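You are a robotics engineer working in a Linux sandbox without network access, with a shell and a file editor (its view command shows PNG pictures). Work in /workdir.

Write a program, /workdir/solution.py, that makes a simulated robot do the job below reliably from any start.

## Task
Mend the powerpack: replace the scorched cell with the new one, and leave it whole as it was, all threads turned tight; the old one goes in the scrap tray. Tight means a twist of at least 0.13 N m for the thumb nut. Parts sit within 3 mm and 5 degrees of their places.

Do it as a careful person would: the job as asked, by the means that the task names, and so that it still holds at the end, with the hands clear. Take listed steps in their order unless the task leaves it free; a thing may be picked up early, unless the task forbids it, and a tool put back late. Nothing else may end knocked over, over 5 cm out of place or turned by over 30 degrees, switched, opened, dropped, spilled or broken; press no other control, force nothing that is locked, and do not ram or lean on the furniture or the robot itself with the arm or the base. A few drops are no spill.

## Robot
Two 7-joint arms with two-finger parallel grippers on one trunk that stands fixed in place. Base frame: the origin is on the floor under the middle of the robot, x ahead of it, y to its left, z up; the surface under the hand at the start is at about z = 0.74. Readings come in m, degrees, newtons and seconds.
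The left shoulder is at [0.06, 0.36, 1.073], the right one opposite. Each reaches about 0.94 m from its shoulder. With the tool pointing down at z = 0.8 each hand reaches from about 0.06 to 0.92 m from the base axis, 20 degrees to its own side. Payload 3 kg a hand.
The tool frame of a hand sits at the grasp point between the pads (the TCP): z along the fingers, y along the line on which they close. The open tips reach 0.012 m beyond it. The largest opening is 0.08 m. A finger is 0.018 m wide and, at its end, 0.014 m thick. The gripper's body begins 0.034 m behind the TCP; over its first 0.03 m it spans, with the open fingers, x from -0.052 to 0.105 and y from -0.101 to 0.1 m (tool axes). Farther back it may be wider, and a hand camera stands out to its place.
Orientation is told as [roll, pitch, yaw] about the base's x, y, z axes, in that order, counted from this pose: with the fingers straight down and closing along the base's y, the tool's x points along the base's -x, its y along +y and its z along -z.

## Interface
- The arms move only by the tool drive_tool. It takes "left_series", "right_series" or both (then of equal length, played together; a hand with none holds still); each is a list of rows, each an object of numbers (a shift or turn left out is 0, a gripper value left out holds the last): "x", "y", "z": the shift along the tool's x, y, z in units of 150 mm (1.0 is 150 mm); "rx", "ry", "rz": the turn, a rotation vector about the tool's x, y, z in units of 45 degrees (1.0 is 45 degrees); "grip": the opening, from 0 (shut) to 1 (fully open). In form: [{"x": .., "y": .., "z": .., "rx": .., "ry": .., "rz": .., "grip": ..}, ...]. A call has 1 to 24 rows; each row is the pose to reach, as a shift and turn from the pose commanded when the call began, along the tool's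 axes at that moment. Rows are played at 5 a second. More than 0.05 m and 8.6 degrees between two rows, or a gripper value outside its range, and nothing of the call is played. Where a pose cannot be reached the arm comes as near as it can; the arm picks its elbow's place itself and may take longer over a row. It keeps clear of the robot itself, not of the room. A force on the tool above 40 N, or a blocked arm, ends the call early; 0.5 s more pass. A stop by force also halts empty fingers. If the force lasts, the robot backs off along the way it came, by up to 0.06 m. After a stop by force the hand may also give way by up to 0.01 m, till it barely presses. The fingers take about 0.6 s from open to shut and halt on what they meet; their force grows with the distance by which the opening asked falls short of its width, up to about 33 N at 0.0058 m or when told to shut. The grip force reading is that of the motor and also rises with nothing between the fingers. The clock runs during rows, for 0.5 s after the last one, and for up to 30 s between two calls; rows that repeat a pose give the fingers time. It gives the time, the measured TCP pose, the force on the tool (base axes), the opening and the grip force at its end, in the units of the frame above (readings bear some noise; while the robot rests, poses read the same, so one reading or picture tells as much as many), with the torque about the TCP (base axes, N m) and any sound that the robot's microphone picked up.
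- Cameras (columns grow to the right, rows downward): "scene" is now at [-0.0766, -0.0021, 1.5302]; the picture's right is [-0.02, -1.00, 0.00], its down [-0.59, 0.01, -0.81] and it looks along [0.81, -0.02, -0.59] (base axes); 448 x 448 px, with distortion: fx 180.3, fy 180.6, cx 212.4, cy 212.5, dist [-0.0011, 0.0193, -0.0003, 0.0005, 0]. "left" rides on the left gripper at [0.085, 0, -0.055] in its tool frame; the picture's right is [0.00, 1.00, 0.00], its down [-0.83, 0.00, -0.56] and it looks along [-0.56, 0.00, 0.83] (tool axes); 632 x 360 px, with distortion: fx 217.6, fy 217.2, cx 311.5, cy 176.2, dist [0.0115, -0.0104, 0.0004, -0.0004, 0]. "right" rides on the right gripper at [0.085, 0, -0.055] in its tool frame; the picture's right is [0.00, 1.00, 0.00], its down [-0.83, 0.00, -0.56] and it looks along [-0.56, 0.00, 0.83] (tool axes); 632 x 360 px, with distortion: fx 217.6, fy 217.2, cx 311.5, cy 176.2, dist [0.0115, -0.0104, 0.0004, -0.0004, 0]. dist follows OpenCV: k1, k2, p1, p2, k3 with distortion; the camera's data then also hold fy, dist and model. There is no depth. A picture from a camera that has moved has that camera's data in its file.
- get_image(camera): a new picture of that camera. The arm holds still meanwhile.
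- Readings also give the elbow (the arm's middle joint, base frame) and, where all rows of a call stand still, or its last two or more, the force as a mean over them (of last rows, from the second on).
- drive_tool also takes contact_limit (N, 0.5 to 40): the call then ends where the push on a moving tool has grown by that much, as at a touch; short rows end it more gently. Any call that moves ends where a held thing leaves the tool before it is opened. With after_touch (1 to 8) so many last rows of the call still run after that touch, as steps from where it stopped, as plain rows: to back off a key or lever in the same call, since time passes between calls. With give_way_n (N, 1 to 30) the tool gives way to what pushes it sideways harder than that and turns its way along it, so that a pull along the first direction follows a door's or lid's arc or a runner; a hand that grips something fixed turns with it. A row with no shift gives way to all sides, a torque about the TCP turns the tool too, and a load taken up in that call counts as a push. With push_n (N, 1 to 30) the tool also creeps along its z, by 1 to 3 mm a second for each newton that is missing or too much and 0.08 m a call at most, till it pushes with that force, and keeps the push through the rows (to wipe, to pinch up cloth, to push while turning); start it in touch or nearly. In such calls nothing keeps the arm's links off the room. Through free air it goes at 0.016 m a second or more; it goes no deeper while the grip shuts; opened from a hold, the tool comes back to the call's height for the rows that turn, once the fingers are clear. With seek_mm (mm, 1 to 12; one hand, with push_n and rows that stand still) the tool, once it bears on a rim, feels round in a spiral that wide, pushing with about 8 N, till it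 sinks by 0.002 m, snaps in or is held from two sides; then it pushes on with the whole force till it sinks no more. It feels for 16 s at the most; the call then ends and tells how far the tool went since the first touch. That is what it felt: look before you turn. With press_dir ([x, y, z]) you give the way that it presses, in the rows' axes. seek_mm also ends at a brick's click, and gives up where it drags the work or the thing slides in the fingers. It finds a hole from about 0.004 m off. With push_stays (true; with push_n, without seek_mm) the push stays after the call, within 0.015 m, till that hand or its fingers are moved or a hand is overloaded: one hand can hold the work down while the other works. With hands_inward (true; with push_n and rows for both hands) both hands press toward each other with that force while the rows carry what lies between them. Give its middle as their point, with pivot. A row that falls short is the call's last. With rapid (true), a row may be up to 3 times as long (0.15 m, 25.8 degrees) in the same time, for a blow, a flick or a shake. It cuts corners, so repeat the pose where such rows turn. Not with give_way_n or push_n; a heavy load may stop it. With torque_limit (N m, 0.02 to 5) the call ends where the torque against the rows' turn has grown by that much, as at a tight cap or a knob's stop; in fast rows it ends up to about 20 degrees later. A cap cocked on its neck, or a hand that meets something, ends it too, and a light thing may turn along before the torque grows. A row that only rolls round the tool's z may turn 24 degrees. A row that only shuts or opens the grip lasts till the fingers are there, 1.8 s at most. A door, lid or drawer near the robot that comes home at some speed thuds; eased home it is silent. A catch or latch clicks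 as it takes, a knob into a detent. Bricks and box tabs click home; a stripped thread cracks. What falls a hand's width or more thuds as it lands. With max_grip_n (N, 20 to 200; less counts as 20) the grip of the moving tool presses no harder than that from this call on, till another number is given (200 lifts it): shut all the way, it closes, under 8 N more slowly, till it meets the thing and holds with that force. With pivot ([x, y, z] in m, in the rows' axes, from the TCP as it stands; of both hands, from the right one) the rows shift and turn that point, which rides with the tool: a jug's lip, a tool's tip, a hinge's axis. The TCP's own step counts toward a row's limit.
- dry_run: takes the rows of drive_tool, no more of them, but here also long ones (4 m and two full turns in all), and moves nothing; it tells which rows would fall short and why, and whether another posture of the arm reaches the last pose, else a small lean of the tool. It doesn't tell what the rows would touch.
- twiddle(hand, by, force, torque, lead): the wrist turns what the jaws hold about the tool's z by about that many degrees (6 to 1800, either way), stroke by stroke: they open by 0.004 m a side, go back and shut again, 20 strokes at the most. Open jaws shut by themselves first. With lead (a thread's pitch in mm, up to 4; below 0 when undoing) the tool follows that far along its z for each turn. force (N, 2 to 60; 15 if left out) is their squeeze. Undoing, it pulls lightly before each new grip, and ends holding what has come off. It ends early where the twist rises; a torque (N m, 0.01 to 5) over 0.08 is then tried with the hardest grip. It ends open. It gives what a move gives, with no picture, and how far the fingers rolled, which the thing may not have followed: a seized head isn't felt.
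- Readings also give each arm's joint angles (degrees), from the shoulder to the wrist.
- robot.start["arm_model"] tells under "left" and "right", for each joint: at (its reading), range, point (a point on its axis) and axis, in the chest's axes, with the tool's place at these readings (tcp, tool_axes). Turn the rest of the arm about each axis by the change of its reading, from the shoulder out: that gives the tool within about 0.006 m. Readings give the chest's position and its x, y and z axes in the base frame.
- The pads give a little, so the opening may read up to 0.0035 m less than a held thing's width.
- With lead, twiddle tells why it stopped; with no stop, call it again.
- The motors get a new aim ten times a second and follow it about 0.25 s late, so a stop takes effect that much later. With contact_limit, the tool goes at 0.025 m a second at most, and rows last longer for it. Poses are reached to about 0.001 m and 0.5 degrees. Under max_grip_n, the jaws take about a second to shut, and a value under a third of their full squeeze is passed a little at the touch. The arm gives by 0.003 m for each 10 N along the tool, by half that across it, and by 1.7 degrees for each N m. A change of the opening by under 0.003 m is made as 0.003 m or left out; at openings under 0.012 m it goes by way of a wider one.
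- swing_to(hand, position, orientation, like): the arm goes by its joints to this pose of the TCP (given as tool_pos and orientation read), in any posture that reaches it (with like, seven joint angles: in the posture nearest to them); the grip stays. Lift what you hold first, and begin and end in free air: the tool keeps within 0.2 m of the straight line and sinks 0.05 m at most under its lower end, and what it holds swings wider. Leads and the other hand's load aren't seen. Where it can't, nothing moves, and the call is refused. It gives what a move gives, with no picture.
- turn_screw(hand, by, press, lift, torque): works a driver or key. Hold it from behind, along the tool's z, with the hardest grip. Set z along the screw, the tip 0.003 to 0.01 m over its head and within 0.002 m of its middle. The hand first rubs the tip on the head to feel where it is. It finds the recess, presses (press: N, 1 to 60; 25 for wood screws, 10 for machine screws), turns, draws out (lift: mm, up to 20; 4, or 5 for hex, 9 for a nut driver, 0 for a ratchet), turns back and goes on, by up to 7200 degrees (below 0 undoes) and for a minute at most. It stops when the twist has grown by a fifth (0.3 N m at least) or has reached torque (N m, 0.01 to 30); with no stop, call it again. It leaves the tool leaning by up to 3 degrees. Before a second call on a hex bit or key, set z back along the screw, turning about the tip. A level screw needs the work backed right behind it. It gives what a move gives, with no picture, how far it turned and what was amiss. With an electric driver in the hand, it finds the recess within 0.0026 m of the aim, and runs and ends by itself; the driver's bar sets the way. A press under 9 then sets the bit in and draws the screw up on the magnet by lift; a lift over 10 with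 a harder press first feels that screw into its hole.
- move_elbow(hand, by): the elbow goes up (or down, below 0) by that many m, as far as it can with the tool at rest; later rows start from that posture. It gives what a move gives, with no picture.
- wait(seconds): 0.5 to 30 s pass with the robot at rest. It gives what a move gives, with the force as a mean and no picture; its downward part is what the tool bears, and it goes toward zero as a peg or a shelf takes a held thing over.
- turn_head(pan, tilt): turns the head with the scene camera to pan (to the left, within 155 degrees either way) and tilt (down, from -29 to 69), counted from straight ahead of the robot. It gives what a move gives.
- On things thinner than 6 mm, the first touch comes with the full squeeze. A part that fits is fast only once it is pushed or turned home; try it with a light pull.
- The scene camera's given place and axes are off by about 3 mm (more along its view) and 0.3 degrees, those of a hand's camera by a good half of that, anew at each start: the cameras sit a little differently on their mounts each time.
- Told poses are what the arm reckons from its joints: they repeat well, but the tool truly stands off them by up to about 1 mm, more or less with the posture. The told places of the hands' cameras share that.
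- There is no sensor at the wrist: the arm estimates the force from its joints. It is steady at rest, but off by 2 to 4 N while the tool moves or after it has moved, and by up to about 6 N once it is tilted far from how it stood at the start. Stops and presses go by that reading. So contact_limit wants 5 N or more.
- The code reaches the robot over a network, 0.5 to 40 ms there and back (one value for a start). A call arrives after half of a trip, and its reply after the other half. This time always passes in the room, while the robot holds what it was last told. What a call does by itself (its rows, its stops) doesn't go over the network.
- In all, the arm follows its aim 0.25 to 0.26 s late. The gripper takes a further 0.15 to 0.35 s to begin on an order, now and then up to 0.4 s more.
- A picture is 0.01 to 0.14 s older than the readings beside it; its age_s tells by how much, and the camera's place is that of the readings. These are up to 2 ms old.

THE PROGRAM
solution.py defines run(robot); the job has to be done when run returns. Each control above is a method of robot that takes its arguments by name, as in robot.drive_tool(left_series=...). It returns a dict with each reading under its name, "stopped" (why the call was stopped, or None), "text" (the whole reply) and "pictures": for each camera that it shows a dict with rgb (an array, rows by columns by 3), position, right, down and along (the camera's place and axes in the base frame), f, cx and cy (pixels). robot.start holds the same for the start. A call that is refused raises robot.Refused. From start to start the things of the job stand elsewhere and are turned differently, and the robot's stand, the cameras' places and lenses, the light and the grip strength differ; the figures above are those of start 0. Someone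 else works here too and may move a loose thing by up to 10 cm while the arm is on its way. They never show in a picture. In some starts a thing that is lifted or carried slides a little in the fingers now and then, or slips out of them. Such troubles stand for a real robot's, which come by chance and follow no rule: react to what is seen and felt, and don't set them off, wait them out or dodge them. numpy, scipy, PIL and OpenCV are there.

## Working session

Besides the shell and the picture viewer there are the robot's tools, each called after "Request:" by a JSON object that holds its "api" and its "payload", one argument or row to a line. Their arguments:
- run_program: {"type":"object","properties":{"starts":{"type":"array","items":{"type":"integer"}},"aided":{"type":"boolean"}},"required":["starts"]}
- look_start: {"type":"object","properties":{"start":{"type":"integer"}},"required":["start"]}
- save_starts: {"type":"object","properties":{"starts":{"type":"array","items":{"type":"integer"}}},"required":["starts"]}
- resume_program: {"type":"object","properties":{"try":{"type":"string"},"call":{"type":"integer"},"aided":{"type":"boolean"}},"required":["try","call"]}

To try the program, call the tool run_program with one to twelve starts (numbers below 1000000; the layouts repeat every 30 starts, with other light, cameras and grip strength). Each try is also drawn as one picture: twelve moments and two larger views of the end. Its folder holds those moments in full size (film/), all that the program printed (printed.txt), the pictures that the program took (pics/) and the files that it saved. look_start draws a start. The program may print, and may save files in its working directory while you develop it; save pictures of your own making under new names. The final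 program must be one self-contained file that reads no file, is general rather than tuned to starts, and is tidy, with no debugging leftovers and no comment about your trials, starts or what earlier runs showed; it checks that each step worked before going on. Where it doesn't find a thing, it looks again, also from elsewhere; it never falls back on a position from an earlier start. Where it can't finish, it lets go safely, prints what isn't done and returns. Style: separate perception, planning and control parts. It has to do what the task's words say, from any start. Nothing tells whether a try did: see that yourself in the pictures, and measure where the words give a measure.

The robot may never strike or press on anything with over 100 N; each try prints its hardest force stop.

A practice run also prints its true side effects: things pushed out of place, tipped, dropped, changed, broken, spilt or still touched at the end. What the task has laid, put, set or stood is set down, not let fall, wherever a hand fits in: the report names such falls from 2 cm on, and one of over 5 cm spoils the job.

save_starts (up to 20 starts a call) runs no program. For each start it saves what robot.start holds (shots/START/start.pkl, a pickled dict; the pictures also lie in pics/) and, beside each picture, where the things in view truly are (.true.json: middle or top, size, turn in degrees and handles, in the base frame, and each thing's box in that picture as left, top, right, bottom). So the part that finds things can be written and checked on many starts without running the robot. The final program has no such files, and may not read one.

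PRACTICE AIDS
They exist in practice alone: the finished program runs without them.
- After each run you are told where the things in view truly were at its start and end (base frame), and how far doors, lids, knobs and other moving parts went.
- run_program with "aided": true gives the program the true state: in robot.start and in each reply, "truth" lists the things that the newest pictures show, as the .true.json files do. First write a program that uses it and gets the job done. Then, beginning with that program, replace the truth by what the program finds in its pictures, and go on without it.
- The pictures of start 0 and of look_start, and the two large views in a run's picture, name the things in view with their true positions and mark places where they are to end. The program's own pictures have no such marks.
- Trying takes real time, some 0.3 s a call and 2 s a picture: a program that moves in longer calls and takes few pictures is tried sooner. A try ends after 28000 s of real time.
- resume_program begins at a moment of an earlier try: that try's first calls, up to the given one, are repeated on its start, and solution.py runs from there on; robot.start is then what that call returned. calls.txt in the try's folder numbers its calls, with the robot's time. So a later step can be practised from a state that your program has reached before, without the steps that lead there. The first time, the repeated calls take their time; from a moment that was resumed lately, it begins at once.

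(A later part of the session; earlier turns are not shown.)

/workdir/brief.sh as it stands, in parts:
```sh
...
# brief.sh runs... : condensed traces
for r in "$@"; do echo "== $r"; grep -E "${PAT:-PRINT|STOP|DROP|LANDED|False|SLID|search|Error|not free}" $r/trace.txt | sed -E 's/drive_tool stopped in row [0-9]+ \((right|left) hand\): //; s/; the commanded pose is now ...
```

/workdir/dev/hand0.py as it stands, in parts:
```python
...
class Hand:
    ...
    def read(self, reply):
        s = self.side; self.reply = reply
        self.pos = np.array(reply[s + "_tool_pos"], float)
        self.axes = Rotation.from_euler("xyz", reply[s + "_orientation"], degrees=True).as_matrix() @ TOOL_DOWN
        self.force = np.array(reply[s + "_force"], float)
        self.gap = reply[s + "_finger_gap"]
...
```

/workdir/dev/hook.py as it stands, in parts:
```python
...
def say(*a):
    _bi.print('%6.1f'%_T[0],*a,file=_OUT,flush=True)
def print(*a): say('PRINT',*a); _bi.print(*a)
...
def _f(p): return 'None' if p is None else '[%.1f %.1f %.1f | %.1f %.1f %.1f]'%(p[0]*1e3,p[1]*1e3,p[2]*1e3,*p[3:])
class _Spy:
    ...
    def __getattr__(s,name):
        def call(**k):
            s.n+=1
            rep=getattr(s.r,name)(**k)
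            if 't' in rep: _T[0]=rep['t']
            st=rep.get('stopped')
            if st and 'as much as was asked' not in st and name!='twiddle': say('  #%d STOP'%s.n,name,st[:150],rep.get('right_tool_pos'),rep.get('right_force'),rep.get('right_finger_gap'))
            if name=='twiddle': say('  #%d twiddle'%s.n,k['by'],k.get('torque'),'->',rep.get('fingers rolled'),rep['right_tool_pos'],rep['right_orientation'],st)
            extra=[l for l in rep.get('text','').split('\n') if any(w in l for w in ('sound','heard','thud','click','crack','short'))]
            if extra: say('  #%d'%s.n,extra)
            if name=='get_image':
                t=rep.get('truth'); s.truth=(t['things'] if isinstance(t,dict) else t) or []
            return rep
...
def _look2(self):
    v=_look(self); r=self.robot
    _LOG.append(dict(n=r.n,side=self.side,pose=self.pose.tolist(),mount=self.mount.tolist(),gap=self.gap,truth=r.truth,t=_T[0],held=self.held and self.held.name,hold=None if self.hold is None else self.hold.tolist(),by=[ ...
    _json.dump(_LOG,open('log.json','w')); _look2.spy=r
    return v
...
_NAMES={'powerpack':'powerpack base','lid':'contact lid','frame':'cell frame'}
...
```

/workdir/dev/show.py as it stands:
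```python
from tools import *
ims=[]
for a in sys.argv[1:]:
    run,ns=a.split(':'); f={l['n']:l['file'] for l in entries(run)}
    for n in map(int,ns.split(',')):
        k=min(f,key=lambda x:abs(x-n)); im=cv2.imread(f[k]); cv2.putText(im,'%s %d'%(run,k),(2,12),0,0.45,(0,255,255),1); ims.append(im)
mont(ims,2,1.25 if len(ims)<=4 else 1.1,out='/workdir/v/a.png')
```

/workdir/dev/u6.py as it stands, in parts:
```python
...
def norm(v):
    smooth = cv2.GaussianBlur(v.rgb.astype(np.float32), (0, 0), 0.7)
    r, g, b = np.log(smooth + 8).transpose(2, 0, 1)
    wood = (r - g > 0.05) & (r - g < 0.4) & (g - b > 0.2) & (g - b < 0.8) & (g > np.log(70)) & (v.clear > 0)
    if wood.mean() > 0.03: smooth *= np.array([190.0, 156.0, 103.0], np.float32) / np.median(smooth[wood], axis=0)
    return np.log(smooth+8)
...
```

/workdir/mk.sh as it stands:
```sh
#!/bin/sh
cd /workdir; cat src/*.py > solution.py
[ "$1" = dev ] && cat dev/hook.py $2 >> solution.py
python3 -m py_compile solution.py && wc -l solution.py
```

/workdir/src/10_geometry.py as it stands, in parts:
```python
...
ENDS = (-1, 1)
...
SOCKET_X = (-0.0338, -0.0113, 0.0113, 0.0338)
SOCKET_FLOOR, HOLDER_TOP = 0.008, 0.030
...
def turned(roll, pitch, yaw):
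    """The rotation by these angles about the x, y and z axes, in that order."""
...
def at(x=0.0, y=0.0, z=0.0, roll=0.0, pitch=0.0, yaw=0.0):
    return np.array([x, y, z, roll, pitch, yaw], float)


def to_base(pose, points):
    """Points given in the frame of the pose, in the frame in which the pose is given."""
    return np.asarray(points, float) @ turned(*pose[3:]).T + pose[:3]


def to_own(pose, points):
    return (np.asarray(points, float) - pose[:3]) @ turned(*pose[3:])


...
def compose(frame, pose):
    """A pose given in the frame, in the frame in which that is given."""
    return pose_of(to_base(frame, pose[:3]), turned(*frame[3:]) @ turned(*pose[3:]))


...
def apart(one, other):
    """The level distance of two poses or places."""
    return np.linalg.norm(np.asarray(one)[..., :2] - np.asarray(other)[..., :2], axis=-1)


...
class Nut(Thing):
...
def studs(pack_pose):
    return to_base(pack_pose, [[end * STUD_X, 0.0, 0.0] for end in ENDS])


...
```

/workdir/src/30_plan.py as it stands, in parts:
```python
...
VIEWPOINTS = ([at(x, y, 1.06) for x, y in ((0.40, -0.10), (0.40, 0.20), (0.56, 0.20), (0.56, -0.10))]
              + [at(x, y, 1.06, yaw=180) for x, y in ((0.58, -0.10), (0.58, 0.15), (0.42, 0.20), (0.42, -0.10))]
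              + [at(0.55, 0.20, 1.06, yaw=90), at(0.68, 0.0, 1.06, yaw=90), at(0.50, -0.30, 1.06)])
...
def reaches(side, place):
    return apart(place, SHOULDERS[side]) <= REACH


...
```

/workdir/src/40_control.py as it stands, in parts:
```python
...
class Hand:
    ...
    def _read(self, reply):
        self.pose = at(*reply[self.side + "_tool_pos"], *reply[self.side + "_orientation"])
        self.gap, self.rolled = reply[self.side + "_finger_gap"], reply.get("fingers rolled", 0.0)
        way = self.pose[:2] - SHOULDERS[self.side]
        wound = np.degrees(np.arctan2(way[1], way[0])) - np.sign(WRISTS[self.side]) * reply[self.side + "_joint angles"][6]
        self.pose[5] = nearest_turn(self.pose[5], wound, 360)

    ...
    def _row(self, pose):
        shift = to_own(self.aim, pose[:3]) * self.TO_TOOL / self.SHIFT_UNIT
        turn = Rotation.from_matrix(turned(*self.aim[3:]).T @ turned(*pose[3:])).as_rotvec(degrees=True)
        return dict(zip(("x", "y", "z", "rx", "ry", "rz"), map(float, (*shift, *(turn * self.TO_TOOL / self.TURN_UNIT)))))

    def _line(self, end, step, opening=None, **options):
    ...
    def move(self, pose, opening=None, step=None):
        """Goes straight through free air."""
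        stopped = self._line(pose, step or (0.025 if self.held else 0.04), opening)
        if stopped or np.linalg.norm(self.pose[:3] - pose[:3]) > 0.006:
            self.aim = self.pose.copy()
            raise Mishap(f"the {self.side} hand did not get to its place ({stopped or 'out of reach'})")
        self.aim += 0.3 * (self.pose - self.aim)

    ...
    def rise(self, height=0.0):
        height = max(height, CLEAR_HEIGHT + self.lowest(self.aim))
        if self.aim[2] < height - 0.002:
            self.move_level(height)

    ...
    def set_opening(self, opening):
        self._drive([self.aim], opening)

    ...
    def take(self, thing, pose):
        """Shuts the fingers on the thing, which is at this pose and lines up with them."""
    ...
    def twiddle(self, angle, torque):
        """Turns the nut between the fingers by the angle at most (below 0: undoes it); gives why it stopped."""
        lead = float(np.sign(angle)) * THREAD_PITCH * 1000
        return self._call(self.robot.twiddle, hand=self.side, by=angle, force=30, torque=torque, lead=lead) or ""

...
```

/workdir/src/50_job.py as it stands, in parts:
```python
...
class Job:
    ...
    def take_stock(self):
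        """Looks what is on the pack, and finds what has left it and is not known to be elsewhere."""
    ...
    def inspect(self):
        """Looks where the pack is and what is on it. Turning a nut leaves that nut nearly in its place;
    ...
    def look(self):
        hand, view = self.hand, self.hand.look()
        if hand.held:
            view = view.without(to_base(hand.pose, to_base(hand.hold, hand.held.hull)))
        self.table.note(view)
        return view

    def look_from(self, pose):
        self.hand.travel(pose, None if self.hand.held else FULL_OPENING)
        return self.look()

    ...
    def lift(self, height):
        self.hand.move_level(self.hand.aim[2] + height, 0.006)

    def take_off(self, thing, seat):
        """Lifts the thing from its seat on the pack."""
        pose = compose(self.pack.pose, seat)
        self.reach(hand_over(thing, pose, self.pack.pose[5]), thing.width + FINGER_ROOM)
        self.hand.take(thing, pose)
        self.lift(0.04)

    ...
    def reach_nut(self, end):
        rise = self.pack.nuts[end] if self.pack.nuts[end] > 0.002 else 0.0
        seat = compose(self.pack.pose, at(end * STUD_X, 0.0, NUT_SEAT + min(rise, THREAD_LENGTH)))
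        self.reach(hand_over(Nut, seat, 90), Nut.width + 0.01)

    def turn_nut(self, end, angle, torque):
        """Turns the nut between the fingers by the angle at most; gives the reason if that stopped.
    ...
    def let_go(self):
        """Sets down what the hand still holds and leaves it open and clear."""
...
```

```bash
cd /workdir && for s in 12 20; do sed -n '/remove_nut/,$p' runs/035_start$s/trace.txt | sed -E 's/drive_tool stopped in row [0-9]+ \((right|left) hand\): //; s/; the commanded pose is now[a-z ]*//' | cut -c1-230 | head -26; echo; done
```

```text
  44.8 #30 remove_nut -1
 118.1   #37 twiddle -1080.0 0.21 -> -880.0 [0.5632, -0.1096, 0.8458] [-0.2, 0.8, -109.5] None
 193.6   #40 twiddle -1080.0 0.21 -> -900.0 [0.5615, -0.1093, 0.848] [0.5, -0.1, -109.4] None
 239.1   #43 twiddle -1080.0 0.21 -> -540.0 [0.5629, -0.1095, 0.854] [0.1, 0.0, -109.6] it has come off its thread and is still held
 240.3   #44 take r 0.0199 [0.1 0.0 -14.5 | 0.1 -0.0 -0.0] hand 0 250
 241.6 DROP thumb nut #45 [562.9 -109.5 866.0 | 0.1 0.0 250.4] ['move', 'move_level', 'lift', 'remove_nut', 'g']
 243.8 PRINT While trying to take the first thumb nut off: the thumb nut has left the fingers.
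 253.8 LANDED #52 [('b nut', [0.563, 0.017, 0.836], 0, -90.0), ('b nut', [0.563, -0.109, 0.841], 0, 74.0)]
 253.8   #52 pack [563.4 -46.5 740.0 | 0.0 0.0 90.6] lid {-1: 3.8, 1: 0.3} true [0.563, -0.046, 0.79] yaw -90.0 tilt 0
 253.8 #52 remove_nut -1
 277.6   #59 twiddle -1080.0 0.21 -> -44.0 [0.5628, -0.1076, 0.8473] [-0.2, 0.3, 134.5] the twist at the wrist rose to the torque asked for
 277.6 PRINT While trying to take the first thumb nut off: the nut does not come off.
 286.2   #65 pack [518.9 -60.1 740.0 | 0.0 0.0 134.1] lid {-1: 5.0, 1: 0.1} true [0.519, -0.06, 0.79] yaw -46.0 tilt 0
 286.2 #65 remove_nut -1
 311.8   #72 twiddle -1080.0 0.21 -> -161.0 [0.5586, -0.1029, 0.8555] [0.1, 0.4, -110.1] it has come off its thread and is still held
 312.5   #73 take r 0.0196 [0.1 0.0 -14.0 | 0.1 0.0 -0.0] hand 0 250
 321.8 #78 set_down [380.0 -64.0 740.0 | 0.0 0.0 45.0]
 325.0   #80 STOP the force on the tool passed its limit at 41 N (the readings are from after the stop)[0.3793, -0.063, 0.8068] [0.9, 2.9, 3.1] 0.0196
 325.0 PRINT While trying to take the first thumb nut off: the right hand did not get to its place (stopped in row 6 (right hand): the force on the tool passed its limit at 41 N (the readings are from after the stop)).
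 328.9 #84 set_down [380.0 -60.0 740.0 | 0.0 0.0 45.0]
 332.1   #86 STOP the force on the tool passed its limit at 40 N (the readings are from after the stop)[0.3797, -0.0607, 0.8093] [1.3, -0.4, 1.4] 0.0196
 332.1 PRINT While trying to see how the work stands: the right hand did not get to its place (stopped in row 6 (right hand): the force on the tool passed its limit at 40 N (the readings are from after the stop)).
 335.2 #89 set_down [380.0 -60.0 740.0 | 0.0 0.0 45.0]
 338.4   #91 STOP the force on the tool passed its limit at 40 N (the readings are from after the stop)[0.3802, -0.0593, 0.8089] [1.4, -0.4, -0.4] 0.0196
 338.4 PRINT While trying to see how the work stands: the right hand did not get to its place (stopped in row 6 (right hand): the force on the tool passed its limit at 40 N (the readings are from after the stop)).
 341.4 #94 set_down [380.0 -60.0 740.0 | 0.0 0.0 45.0]

  47.5 #30 remove_nut -1
 120.2   #36 twiddle -1080.0 0.21 -> -880.0 [0.5626, -0.1101, 0.8459] [0.6, 0.0, -109.4] None
 195.4   #39 twiddle -1080.0 0.21 -> -900.0 [0.5629, -0.1097, 0.8476] [0.8, -0.3, -108.9] None
 241.1   #42 twiddle -1080.0 0.21 -> -540.0 [0.5632, -0.1098, 0.8539] [0.4, -0.1, -109.2] it has come off its thread and is still held
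 241.9   #43 take r 0.0198 [-0.0 0.1 -14.0 | 0.4 -0.0 0.0] hand -0 251
 244.6 DROP thumb nut #45 [563.2 -109.8 904.1 | 0.4 -0.1 250.8] ['move', 'move_level', 'rise', 'travel', 'look_from']
 246.8 PRINT While trying to take the first thumb nut off: the thumb nut has left the fingers.
 255.8 LANDED #51 [('b nut', [0.561, 0.016, 0.836], 0, -89.0), ('b nut', [0.563, -0.11, 0.841], 0, 81.0)]
 255.8   #51 pack [561.8 -46.9 740.0 | 0.0 0.0 90.7] lid {-1: 4.9, 1: -0.0} true [0.562, -0.047, 0.79] yaw -89.0 tilt 0
 255.8 #51 remove_nut -1
 279.1   #58 twiddle -1080.0 0.21 -> -34.0 [0.5623, -0.1071, 0.8491] [0.0, -0.1, 130.7] the twist at the wrist rose to the torque asked for
 279.1 PRINT While trying to take the first thumb nut off: the nut does not come off.
 287.4   #64 pack [530.2 -53.1 740.0 | 0.0 0.0 121.3] lid {-1: 5.0, 1: -0.1} true [0.53, -0.053, 0.79] yaw -59.0 tilt 0
 287.4 #64 remove_nut -1
 312.3   #70 twiddle -1080.0 0.21 -> -161.0 [0.5603, -0.1065, 0.8551] [0.2, 0.3, -97.7] it has come off its thread and is still held
 313.0   #71 take r 0.0196 [0.1 0.0 -14.0 | 0.2 -0.0 -0.0] hand 0 262
 322.6 #76 set_down [392.0 -56.0 740.0 | 0.0 0.0 45.0]
 326.2   #78 STOP the force on the tool passed its limit at 40 N (the readings are from after the stop)[0.3914, -0.0566, 0.7938] [0.4, 0.1, 0.4] 0.0196
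 326.2 PRINT While trying to take the first thumb nut off: the right hand did not get to its place (stopped in row 6 (right hand): the force on the tool passed its limit at 40 N (the readings are from after the stop)).
 329.5 #81 set_down [392.0 -52.0 740.0 | 0.0 0.0 45.0]
 332.9   #84 hold same [0.1 0.0 -14.0 | 0.2 -0.0 -0.0] centre [392.  -51.6 786.6] true [0.392, -0.052, 0.787] yaw 58.0 tilt 1
 334.0   #85 STOP the force on the tool passed its limit at 42 N (the readings are from after the stop)[0.3946, -0.0509, 0.791] [-2.4, -0.8, 2.1] 0.0196
 334.0 PRINT While trying to see how the work stands: the right hand did not get to its place (stopped in row 2 (right hand): the force on the tool passed its limit at 42 N (the readings are from after the stop)).
 337.3 #88 set_down [388.0 -56.0 740.0 | 0.0 0.0 45.0]
 340.6   #91 hold same [0.1 0.0 -14.0 | 0.2 -0.0 -0.0] centre [388.3 -56.1 786.4] true [0.388, -0.056, 0.786] yaw 58.0 tilt 1
 341.7   #92 STOP the force on the tool passed its limit at 42 N (the readings are from after the stop)[0.3902, -0.0554, 0.7903] [-2.4, -0.1, 2.7] 0.0196
```

```bash
cd /workdir/dev && python3 show.py 035_start15:51,54 035_start23:82 035_start19:130 035_start14:107 035_start22:181
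```

```text
(no output)
```

View /workdir/v/a.png

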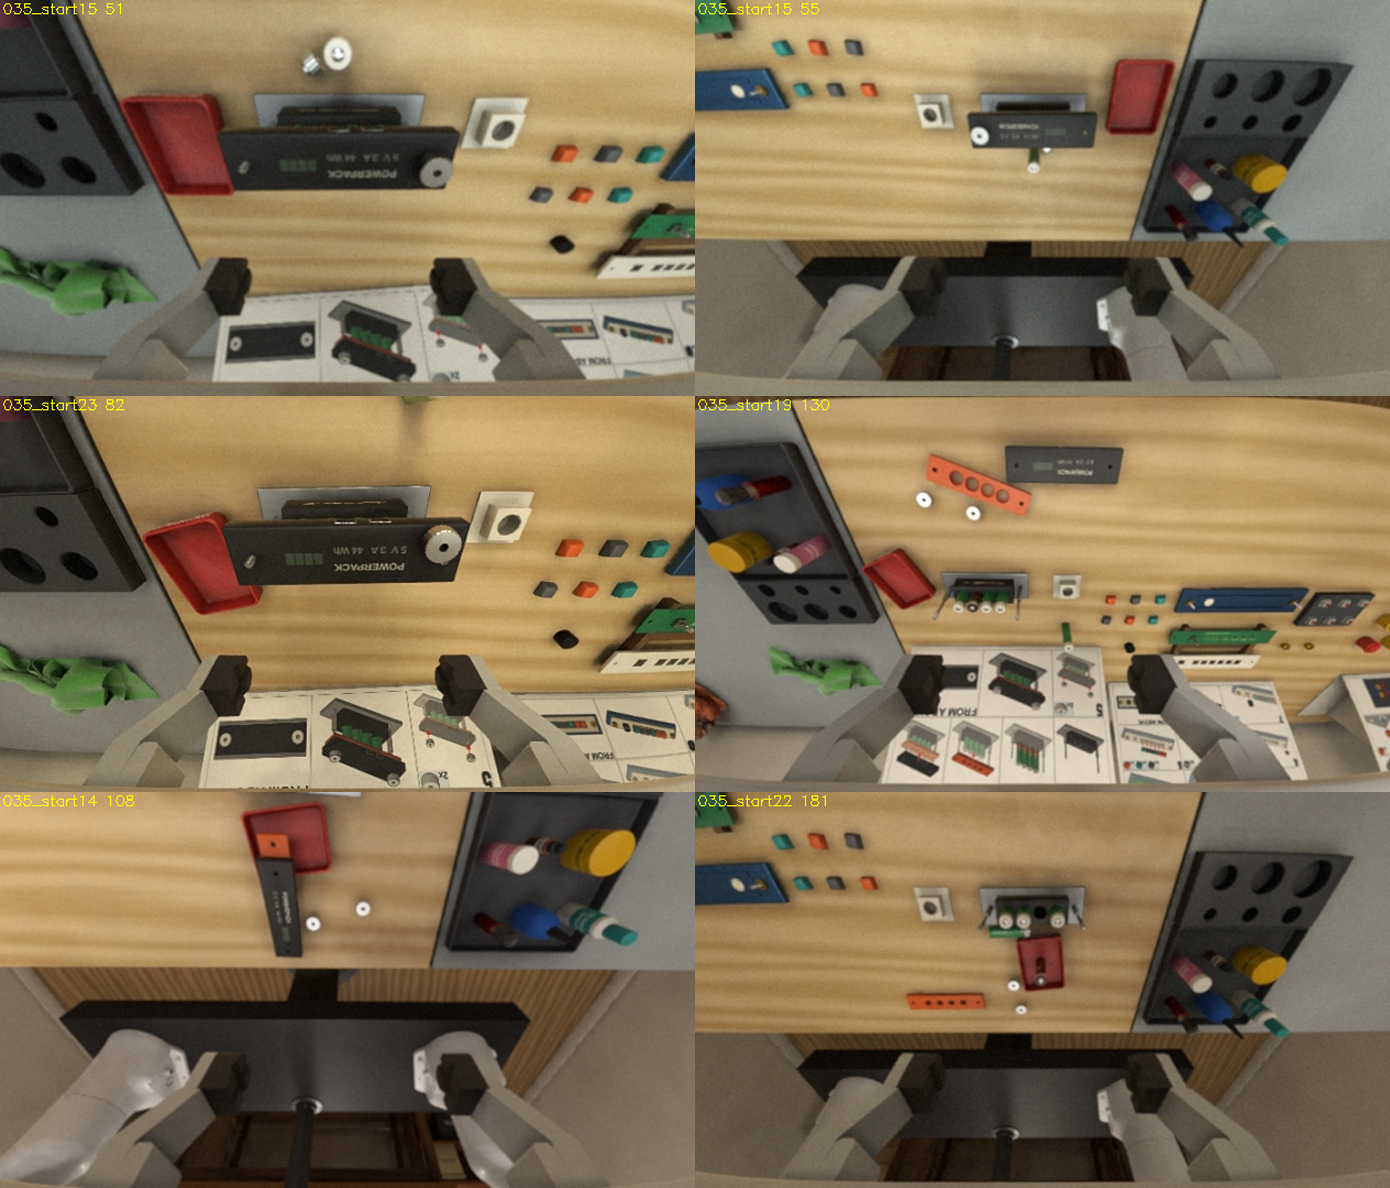

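```bash
cd /workdir && f(){ awk -v a=$2 -v b=$3 '$1>=a && $1<=b' runs/035_start$1/trace.txt | sed -E 's/drive_tool stopped in row [0-9]+ \((right|left) hand\): //; s/; the commanded pose is now[a-z ]*//; s/\.0\b//g; s/  +/ /g; s/While trying to //' | grep -vE "pack \[|hold same" | cut -c1-170; echo; }; f 14 549 600; f 21 770 900; f 16 666 700; f 20 760 850; grep -B4 "out of reach" runs/035_start18/trace.txt | cut -c1-200
```

```text
 549.6 LANDED #138 [(' cell', [0.459, -0.192, 0.749], 90, -17)]
 549.6 #138 search scorched cell
 553.1 #141 sight scorched cell False [471.2 -152.6 740 | 0 0 90.1] true [0.459, -0.192, 0.749] yaw -17 tilt 90
 559.5 #144 sight scorched cell False [471.2 -152.6 740 | 0 0 90.1] true [0.459, -0.192, 0.749] yaw -17 tilt 90
 561.8 #146 sight scorched cell False [471.2 -152.6 740 | 0 0 90.1] true [0.459, -0.192, 0.749] yaw -17 tilt 90
 568.2 #149 sight scorched cell False [471.2 -152.6 740 | 0 0 90.1] true [0.459, -0.192, 0.749] yaw -17 tilt 90
 570.5 #151 sight scorched cell False [471.2 -152.6 740 | 0 0 90.1] true [0.459, -0.192, 0.749] yaw -17 tilt 90
 574.1 #153 sight scorched cell False [471.2 -152.6 740 | 0 0 90.1] 
 577.5 #155 sight scorched cell False [471.2 -152.6 740 | 0 0 90.1] true [0.459, -0.192, 0.749] yaw -17 tilt 90
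 584 #158 sight scorched cell True [468.5 -162 748.8 | 0 -90 73.2] true [0.459, -0.192, 0.749] yaw -17 tilt 90
 584 #158 scrap_old
 588.6 #161 sight scorched cell False [468.5 -162 748.8 | 0 -90 73.2] true [0.459, -0.192, 0.749] yaw -17 tilt 90
 588.6 #161 search scorched cell
 591.6 #164 sight scorched cell False [468.5 -162 748.8 | 0 -90 73.2] true [0.459, -0.192, 0.749] yaw -17 tilt 90
 598.1 #167 sight scorched cell False [468.5 -162 748.8 | 0 -90 73.2] true [0.459, -0.192, 0.749] yaw -17 tilt 90

 775.2 #277 sight new cell True [398.9 -35.3 748.8 | 0 -90 66.4] true [0.386, -0.066, 0.749] yaw 157 tilt 90
 775.2 #277 insert_new
 775.2 #277 pick_up new cell None
 781.5 #280 sight new cell True [399.9 -33.6 748.8 | 0 -90 66.8] true [0.386, -0.066, 0.749] yaw 157 tilt 90
 790.1 #287 take r 0.0171 [31.4 0 3.8 | -180 -70 180] hand 20 67
 799 #292 set_down [356 -36 748.8 | 0 -90 -135]
 809.1 #297 touch 7.6 over 748 [377.5 -14.5 755.6 | 0.1 20.1 225.2]
 815.7 #303 sight new cell True [357.6 -35.8 748.8 | 0 -90 225.2] true [0.382, -0.011, 0.749] yaw -45 tilt 90
 816.8 #304 pick_up new cell None
 824 #308 sight new cell True [358.4 -35 748.8 | 0 -90 225] true [0.382, -0.011, 0.749] yaw -45 tilt 90
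 838.2 #317 take r 0.0171 [32.5 -0 -4.8 | 0 -90 -0] hand 0 225
 843.1 #321 set_down [356 -36 748.8 | 0 -90 -135]
 851.3 #326 touch 7.7 over 745.6 [379 -13.1 753.3 | 0.1 0 225.2]
 857.5 #332 sight new cell True [355.1 -37 748.8 | 0 -90 225.3] true [0.379, -0.012, 0.749] yaw -45 tilt 90
 858.5 #333 pick_up new cell None
 865.8 #337 sight new cell True [356.4 -36.1 748.8 | 0 -90 225.3] true [0.379, -0.012, 0.749] yaw -45 tilt 90
 873.1 #343 take r 0.0171 [-32.7 0 -4.5 | 0 -90 180] hand 0 45
 882.5 #348 set_down [356 -36 748.8 | 0 -90 -135]
 895.5 #354 touch 7.9 over 745.3 [379.1 -12.6 753.2 | -0.1 -0.1 45.1]

 666.5 #212 ['heard: thud']
 666.5 DROP lid #212 [255.4 54.1 903.8 | 0.1 -0 89.6] ['move', 'travel', 'look_from', 'look_beside', 'replace_frame']
 669.2 PRINT put the frame back: the lid has left the fingers.
 673.4 LANDED #217 [('t lid', [0.268, 0.057, 0.747], 0, -91)]
 673.4 #217 search lid
 681.5 #221 sight lid True [265.2 56.7 740 | 0 0 88.5] true [0.268, 0.057, 0.747] yaw -91 tilt 0
 681.5 #221 search frame
 684.7 #223 sight frame True [318.9 55.8 740 | 0 0 89.6] true [0.322, 0.055, 0.744] yaw -90 tilt 0
 684.7 #223 replace_frame
 684.7 #223 make_room frame [0 0 66 | 0 0 0]
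 689.6 #226 sight frame True [321.2 54.4 740 | 0 0 89.5] true [0.322, 0.055, 0.744] yaw -90 tilt 0
 689.6 #226 pick_up lid [0 0 0 | 0 0 0]
 692.1 #229 sight lid True [267.7 54.6 740 | 0 0 88.4] true [0.268, 0.057, 0.747] yaw -91 tilt 0
 697 #233 touch 7 over 753.5 [268.3 54.9 760.5 | -0.1 0.1 88.1]
 697 PRINT put the frame back: the fingers met something on the way down.

 773.2 #258 touch 7 over 812.6 [499.1 -87.7 819.6 | 0 0 166.9]
 780 #263 replace_lid
 780 #263 pick_up lid [0 0 75 | 0 -0 0]
 784.8 #266 sight lid True [416.6 156.3 740 | 0 0 167.4] true [0.417, 0.156, 0.747] yaw -13 tilt 0
 792.3 #272 take r 0.0436 [-0.2 0 -13.3 | 0 -0 0] hand 0 167
 793.7 #273 seat [0 0 75 | 0 -0 0] 0.099 0.003
 808.7 #282 touch 7.1 over 821.3 [498.2 -87.6 828.4 | 0.1 0.1 167.2]
 814.1 frame shows True
 816.7 #289 replace_nut -1
 816.7 #289 make_room thumb nut None
 818.7 #291 sight thumb nut True [410.6 -51.7 740 | 0 0 0] true [0.41, -0.051, 0.746] yaw 146 tilt 180
 818.7 #291 pick_up thumb nut [0 0 0 | 0 0 0]
 822.3 #294 sight thumb nut True [367.5 -226 740 | 0 0 0] true [0.367, -0.224, 0.746] yaw 2 tilt 180
 832.6 #302 take r 0.0196 [4 -0 -15.5 | -0 -20.1 0] hand 20 105
 837.5 #306 set_down [372 -192 740 | 0 0 90]
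 845.9 #311 touch 8 over 747.9 [371.9 -190.7 755.9 | 0.1 20.2 90]

 796.9   #288 sight new cell True [684.2 140.4 748.8 | 0.0 -90.0 56.2] true [0.666, 0.114, 0.749] yaw -34.0 tilt 90
 798.1   #290 sight new cell True [684.0 140.4 748.8 | 0.0 -90.0 56.4] true [0.666, 0.114, 0.749] yaw -34.0 tilt 90
 808.2   #298 take l 0.0169 [-26.9 0.0 -16.8 | -0.0 -69.8 180.0] hand 20 -149
 816.5 #302 set_down [352.0 348.0 748.8 | 0.0 -90.0 0.0]
 820.6   #303 ['left hand out of reach, approached as far as the arm can: row 17 (row 17: joint 2, 4 at its end (1 is at the shoulder); short by 0.005 m and 7.0 degrees)']
 821.4   #304 ['left hand out of reach, approached as far as the arm can: row 1 (row 1: joint 2, 4 at its end (1 is at the shoulder); short by 0.002 m and 4.0 degrees)']
 821.4 PRINT While trying to put the new cell in: the left hand did not get to its place (out of reach).
```

```bash
cd /workdir/dev && cat > v5.py <<'EOF'
import json,glob,numpy as np
for run in sorted(glob.glob('/workdir/runs/02[2-9]*')+glob.glob('/workdir/runs/035*')):
    try: log=json.load(open(run+'/log.json'))
    except Exception: continue
    last={}; out=[]
    for l in log:
        for t in l['truth'] or []:
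            if 'centre' not in t or t['name'] in('thumb nut','battery cell') or 'keycap' in t['name']: continue
            n=t['name']; c=np.array(t['centre'])
            if n in last and np.linalg.norm(c-last[n][0])>0.012 and (n not in ('contact lid','cell frame','scorched cell','new cell') or n=='new cell' and not any(x['held'] and 'new' in x['held'] for x in log if x['n']<=l['n']+1)) : out.append((n,last[n][1],l['n'],round(l['t']),((c-last[n][0])*1e3).round().tolist()))
            last[n]=(c,l['n'])
    out=[o for o in out if o[0] in ('new cell','scrap tray','powerpack base','cell stand')]
    if out: print(run[14:],out[:3])
EOF
python3 v5.py | cut -c1-250
```

```text
025_start0 [('new cell', 33, 44, 66, [-92.0, 48.0, 0.0]), ('new cell', 50, 63, 92, [33.0, 28.0, -10.0])]
025_start10 [('new cell', 33, 46, 71, [-49.0, 71.0, -24.0])]
025_start11 [('new cell', 33, 44, 69, [-50.0, 117.0, -24.0])]
025_start4 [('new cell', 33, 44, 65, [70.0, -52.0, -24.0])]
025_start5 [('new cell', 33, 46, 69, [29.0, 133.0, -24.0])]
025_start6 [('new cell', 33, 45, 72, [-39.0, -55.0, -24.0]), ('new cell', 62, 77, 119, [32.0, 32.0, 0.0]), ('new cell', 81, 87, 142, [-33.0, -58.0, 0.0])]
025_start8 [('new cell', 33, 46, 72, [-196.0, -1.0, -24.0])]
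025_start9 [('new cell', 33, 46, 70, [-132.0, 50.0, -19.0])]
026_start0 [('new cell', 33, 46, 71, [-48.0, 54.0, -24.0])]
026_start5 [('new cell', 33, 45, 71, [0.0, 3.0, -24.0]), ('new cell', 51, 64, 99, [-47.0, 104.0, 0.0]), ('new cell', 71, 84, 131, [29.0, -29.0, 0.0])]
026_start9 [('new cell', 33, 44, 70, [-19.0, -7.0, -24.0])]
029_start0 [('powerpack base', 312, 323, 1152, [-55.0, 22.0, 0.0])]
029_start11 [('powerpack base', 315, 332, 1119, [-34.0, 9.0, 0.0])]
029_start13 [('new cell', 166, 178, 616, [33.0, 24.0, -24.0])]
035_start12 [('powerpack base', 52, 63, 284, [-44.0, -14.0, 0.0]), ('powerpack base', 65, 78, 322, [-23.0, -44.0, 0.0])]
035_start17 [('new cell', 167, 181, 650, [-11.0, -112.0, -24.0])]
035_start19 [('new cell', 182, 197, 651, [6.0, 33.0, -24.0])]
035_start20 [('powerpack base', 51, 62, 286, [-32.0, -6.0, 0.0]), ('powerpack base', 64, 76, 323, [-29.0, -32.0, 0.0])]
035_start21 [('new cell', 146, 159, 580, [22.0, -10.0, -24.0]), ('new cell', 166, 181, 614, [-290.0, 3.0, 0.0])]
035_start22 [('new cell', 163, 175, 640, [31.0, -69.0, -24.0])]
```

```bash
cd /workdir && grep -h "out of reach, appr" runs/035_start{14,20}/trace.txt | cut -c1-200 | head -8; python3 - <<'EOF'
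import json
for s in (14,20):
    L=open('/workdir/runs/035_start%d/trace.txt'%s).read().split('\n')
    for i,l in enumerate(L):
        if 'PRINT' in l and 'out of reach' in l: print(s,[x[:120] for x in L[i-5:i] if 'reach' not in x][-2:])
EOF
cat > dev/x_stud.py <<'EOF'

def run(robot):
    job=Job(_Spy(robot)); job.take_stock(); h=job.hand
    job.reach_nut(-1); h.set_opening(0.0); say('gap',h.gap,_f(h.pose))
    st=h._line(h.aim+at(z=0.008),0.002,contact_limit=5); say('pull',st,_f(h.pose),h.gap)
    h.look()
    h.set_opening(0.03); job.let_go(); job.inspect()
    job.reach_nut(-1)
    h.twiddle(180,0.12); h.twiddle(-1080,0.12); say(_f(h.pose),h.gap)
    h.set_opening(0.03); job.let_go(); job.inspect()
EOF
./mk.sh dev dev/x_stud.py
```

```text
 747.7   #255 ['right hand out of reach, approached as far as the arm can: row 12 (row 12: joint 1 at its end (1 is at the shoulder); short by 0.009 m and 5.0 degrees)']
 848.8   #316 ['right hand out of reach, approached as far as the arm can: row 12 (row 12: joint 1 at its end (1 is at the shoulder); short by 0.009 m and 5.0 degrees)']
 982.0   #409 ['right hand out of reach, approached as far as the arm can: row 4 (row 4: joint 2, 4 at its end (1 is at the shoulder); short by 0.007 m and 0.0 degrees)']
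1063.6   #472 ['right hand out of reach, approached as far as the arm can: row 8 (row 8: joint 2, 4 at its end (1 is at the shoulder); short by 0.012 m and 6.0 degrees)']
1066.2   #473 ["right hand out of reach, approached as far as the arm can: row 10 (row 10: the arm would meet the robot's body; short by 0.008 m and 3.0 degrees)"]
14 [' 737.9   #251 sight scorched cell False [449.7 -224.5 748.8 | 0.0 -90.0 253.3] true [0.459, -0.192, 0.749] yaw -17.0 til', ' 744.6   #254 sight scorched cell False [449.7 -224.5 748.8 | 0.0 -90.0 253.3] true [0.459, -0.192, 0.749] yaw -17.0 til']
14 [' 839.1   #312 sight scorched cell False [452.2 -217.3 748.8 | 0.0 -90.0 267.0] true [0.459, -0.192, 0.749] yaw -17.0 til', ' 845.7   #315 sight scorched cell False [452.2 -217.3 748.8 | 0.0 -90.0 267.0] true [0.459, -0.192, 0.749] yaw -17.0 til']
20 [' 971.9   #402 sight thumb nut True [346.6 -187.9 740.0 | 0.0 0.0 0.0] ', ' 977.3   #406 take r 0.02 [-0.4 -0.0 -14.5 | -0.0 0.1 -0.0] hand -0 -45']
20 ['1050.2   #463 sight thumb nut True [340.3 -152.5 740.0 | 0.0 0.0 0.0] true [0.341, -0.15, 0.746] yaw 77.0 tilt 180', '1057.9   #469 take r 0.02 [-0.4 0.0 -13.2 | 0.0 -0.0 -0.0] hand 0 75']
20 ['1050.2   #463 sight thumb nut True [340.3 -152.5 740.0 | 0.0 0.0 0.0] true [0.341, -0.15, 0.746] yaw 77.0 tilt 180', '1057.9   #469 take r 0.02 [-0.4 0.0 -13.2 | 0.0 -0.0 -0.0] hand 0 75']
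1558 solution.py
```

Request:
{"api": "resume_program", "payload": {
  "try": "035_start12",
  "call": 52,
  "aided": true
}}

```text
start 12: the program ran to its end; ended at 361 s after 55 calls; force stops 0; side effects: none; picture: runs/036_start12/film.png
truly, at the start (base frame, m): cell frame middle [0.563, -0.045, 0.81], turned -90.0 degrees; contact lid middle [0.563, -0.045, 0.822], turned -90.0 degrees; battery cell middle [0.563, -0.011, 0.781], turned -90.0 degrees; battery cell middle [0.563, -0.034, 0.781], turned -90.0 degrees; new cell middle [0.555, 0.188, 0.773], turned 158.0 degrees; battery cell middle [0.563, -0.079, 0.781], turned -90.0 degrees; thumb nut middle [0.563, 0.018, 0.836], turned -90.0 degrees; thumb nut middle [0.563, -0.108, 0.836], turned -90.0 degrees; scorched cell middle [0.563, -0.056, 0.781], turned -90.0 degrees; scrap tray top [0.656, -0.09, 0.744], turned -8.0 degrees; swab tube middle [0.47, -0.294, 0.785], turned -90.0 degrees; red lens brush middle [0.38, -0.312, 0.788], turned -90.0 degrees; lens fluid bottle middle [0.48, -0.347, 0.774], turned -90.0 degrees; air blower middle [0.385, -0.377, 0.798], turned -90.0 degrees; cleaning caddy middle [0.483, -0.372, 0.752], turned -90.0 degrees; putty pot middle [0.475, -0.417, 0.769], turned -90.0 degrees
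truly, at the end (base frame, m): cell frame middle [0.563, -0.047, 0.811], turned -90.0 degrees; contact lid middle [0.563, -0.047, 0.823], turned -90.0 degrees; new cell middle [0.555, 0.188, 0.773], turned 158.0 degrees; thumb nut middle [0.563, 0.016, 0.836], turned -90.0 degrees; thumb nut middle [0.562, -0.11, 0.841], turned -155.0 degrees; scrap tray top [0.656, -0.09, 0.744], turned -8.0 degrees; powerpack base middle [0.563, -0.047, 0.79], turned -90.0 degrees; scrap tray middle [0.656, -0.09, 0.752], turned -8.0 degrees; cell stand middle [0.563, 0.105, 0.751], turned -90.0 degrees; orange keycap middle [0.594, 0.192, 0.745], turned -90.0 degrees; swab tube middle [0.47, -0.294, 0.785], turned -90.0 degrees; grey keycap middle [0.646, 0.192, 0.745], turned -97.0 degrees; grey keycap middle [0.594, 0.24, 0.745], turned -90.0 degrees; orange keycap middle [0.646, 0.24, 0.745], turned -97.0 degrees; lens fluid bottle middle [0.48, -0.347, 0.774], turned -90.0 degrees; red lens brush middle [0.38, -0.312, 0.788], turned -90.0 degrees
```

```bash
cd /workdir && tail -12 runs/036_start12/trace.txt | cut -c1-220
```

```text
 285.1   #13 pack [561.9 -43.8 740.0 | 0.0 0.0 90.1] lid {-1: 4.0, 1: -0.1} true [0.563, -0.046, 0.79] yaw -90.0 tilt 0
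 303.6   mount [-2.0 0.9 1.3 | 0.0 0.1 0.1] seat [0.0 0.0 75.0 | 0.0 -0.0 0.0]
 306.2   #29 pack [563.1 -46.5 740.0 | 0.0 0.0 90.1] lid {-1: 3.9, 1: -0.2} true [0.563, -0.046, 0.79] yaw -90.0 tilt 0
 316.5 gap 0.0198 [563.2 -108.9 847.7 | -0.1 -0.1 90.0]
 318.2 pull None [563.7 -108.8 855.6 | -0.1 -0.1 90.0] 0.0198
 324.3   #43 pack [562.8 -46.5 740.0 | 0.0 0.0 89.9] lid {-1: 4.3, 1: -0.4} true [0.563, -0.047, 0.79] yaw -90.0 tilt 0
 340.3   #48 twiddle 180 0.12 -> 180.0 [0.5624, -0.1103, 0.8475] [0.0, 0.1, -90.2] None
 350.7   #49 twiddle -1080 0.12 -> -310.0 [0.562, -0.1098, 0.8536] [0.1, -0.3, -140.0] it has come off its thread and is still held
 350.7 [562.0 -109.8 853.6 | 0.1 -0.3 220.0] 0.0198
 361.2   #55 pack [562.4 -46.9 740.0 | 0.0 0.0 89.9] lid {-1: 4.0, 1: 0.0} true [0.563, -0.047, 0.79] yaw -90.0 tilt 0
```

```bash
cd /workdir && sed -i "s/_LOG.append(dict(n=r.n,/_LOG.append(dict(n=r.n,joints=r.joints[self.side],/; s/            if 't' in rep: _T\[0\]=rep\['t'\]/            if 't' in rep: _T[0]=rep['t']\n            if 'right_joint angles' in rep: s.joints={k:rep[k+'_joint angles'] for k in ('left','right')}/" dev/hook.py && cat > dev/x_samples.py <<'EOF'

def _drop(job,rng,thing,lo,hi,along=None):
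    """carry toward or away from the pack and open the fingers near it"""
    hand=job.hand; hand.rise(); a=hand.aim.copy(); name=_NAMES.get(thing.name,thing.name)
    if along is not None: a[:2]=to_base(job.pack.pose,[along,0,0])[:2]
    d=180+rng.uniform(-50,50); w=turned(0,0,d)[:,0]; off=rng.uniform(lo,hi); v=rng.choice([0.025,0.012,-0.012,-0.025])
    hand.move(a+at(*(w*(off-3*v))))
    rows=[dict(hand._row(hand.aim+at(*(w*v*k))),grip=0.0 if k<2 else min(1,(hand.gap+0.008)/0.08)) for k in range(1,6)]
    r=hand.robot.drive_tool(right_series=rows); hand._read(r); hand.aim=hand.pose.copy(); hand.held=hand.hold=None
    say('DROP',thing.name,'off %.0f dir %.0f v %.0f'%(off*1e3,d,v*1e3)); hand.rise(0.95); hand.robot.wait(seconds=2)
    seen=None
    for vp in sorted(VIEWPOINTS,key=lambda p:apart(to_base(p,[0.03,0,0]),a))[:2]:
        job.look_from(vp); c=[t for t in hand.robot.truth if t['name']==name and 'centre' in t and (t['name']!='thumb nut' or all(apart(t['centre'],o)>0.003 for o in _OLD))]
        if name=='thumb nut': c.sort(key=lambda t:-min(apart(t['centre'],s) for s in studs(job.pack.pose)))
        seen=c[0] if c else seen
    if seen is None: say('LANDED unseen'); return
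    c=np.array(seen['centre']); 
    if name=='thumb nut': _OLD.append(c)
    say('LANDED #%d'%hand.robot.n,name,'own',(to_own(job.pack.pose,c)*1e3).round(),'tilt',seen['tilt'],'yaw',seen['yaw'],seen.get('foot_top_z'),[(t['centre'],t['tilt']) for t in hand.robot.truth if name=='contact lid' and t['name']=='cell frame'])
    if c[2]>0.7 and reaches('right',c) and c[0]>0.3:
        for yaw in (90,0,180): job.look_from(at(c[0],c[1],max(0.9,c[2]+0.1),yaw=yaw))
    return seen
_OLD=[]
def run(robot):
    job=Job(_Spy(robot)); rng=np.random.RandomState(int(abs(robot.start['right_tool_pos'][0])*1e4)); hand=job.hand
    try:
        job.take_stock()
        for end in ENDS:
            job.reach_nut(end); job.turn_nut(end,-3600,0.21); hand.take(job.nuts[end],hand.pose-at(z=Nut.hold_at)); job.lift(0.012)
            _drop(job,rng,job.nuts[end],0.005,0.04); job.inspect()
        job.take_off(job.lid,job.lid_seat); t=_drop(job,rng,job.lid,0.0,0.045)
        job.look_from(compose(job.pack.pose,at(0.0,-0.01,0.2,yaw=-90)))
        T={t['name']:t for t in hand.robot.truth}
        if 'contact lid' in T and T['contact lid']['foot_top_z'][1]>0.81: return
        if 'cell frame' in T and abs(T['cell frame']['centre'][2]-0.81)<0.002 and T['cell frame']['tilt']<2:
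            job.take_off(job.frame,job.frame_seat); _drop(job,rng,job.frame,0.0,0.04); job.look_from(compose(job.pack.pose,at(0.0,-0.01,0.2,yaw=-90))); T={t['name']:t for t in hand.robot.truth}
        if 'cell frame' in T and T['cell frame']['foot_top_z'][1]>0.81: return
        job.take_off(job.old,at(SOCKET_X[1],0,SOCKET_FLOOR)); _drop(job,rng,job.old,0.0,0.02,rng.uniform(-0.13,-0.02))
    except (Unfinished,Mishap) as u: print('unfinished',u)
EOF
./mk.sh dev dev/x_samples.py
```

```text
1588 solution.py
```

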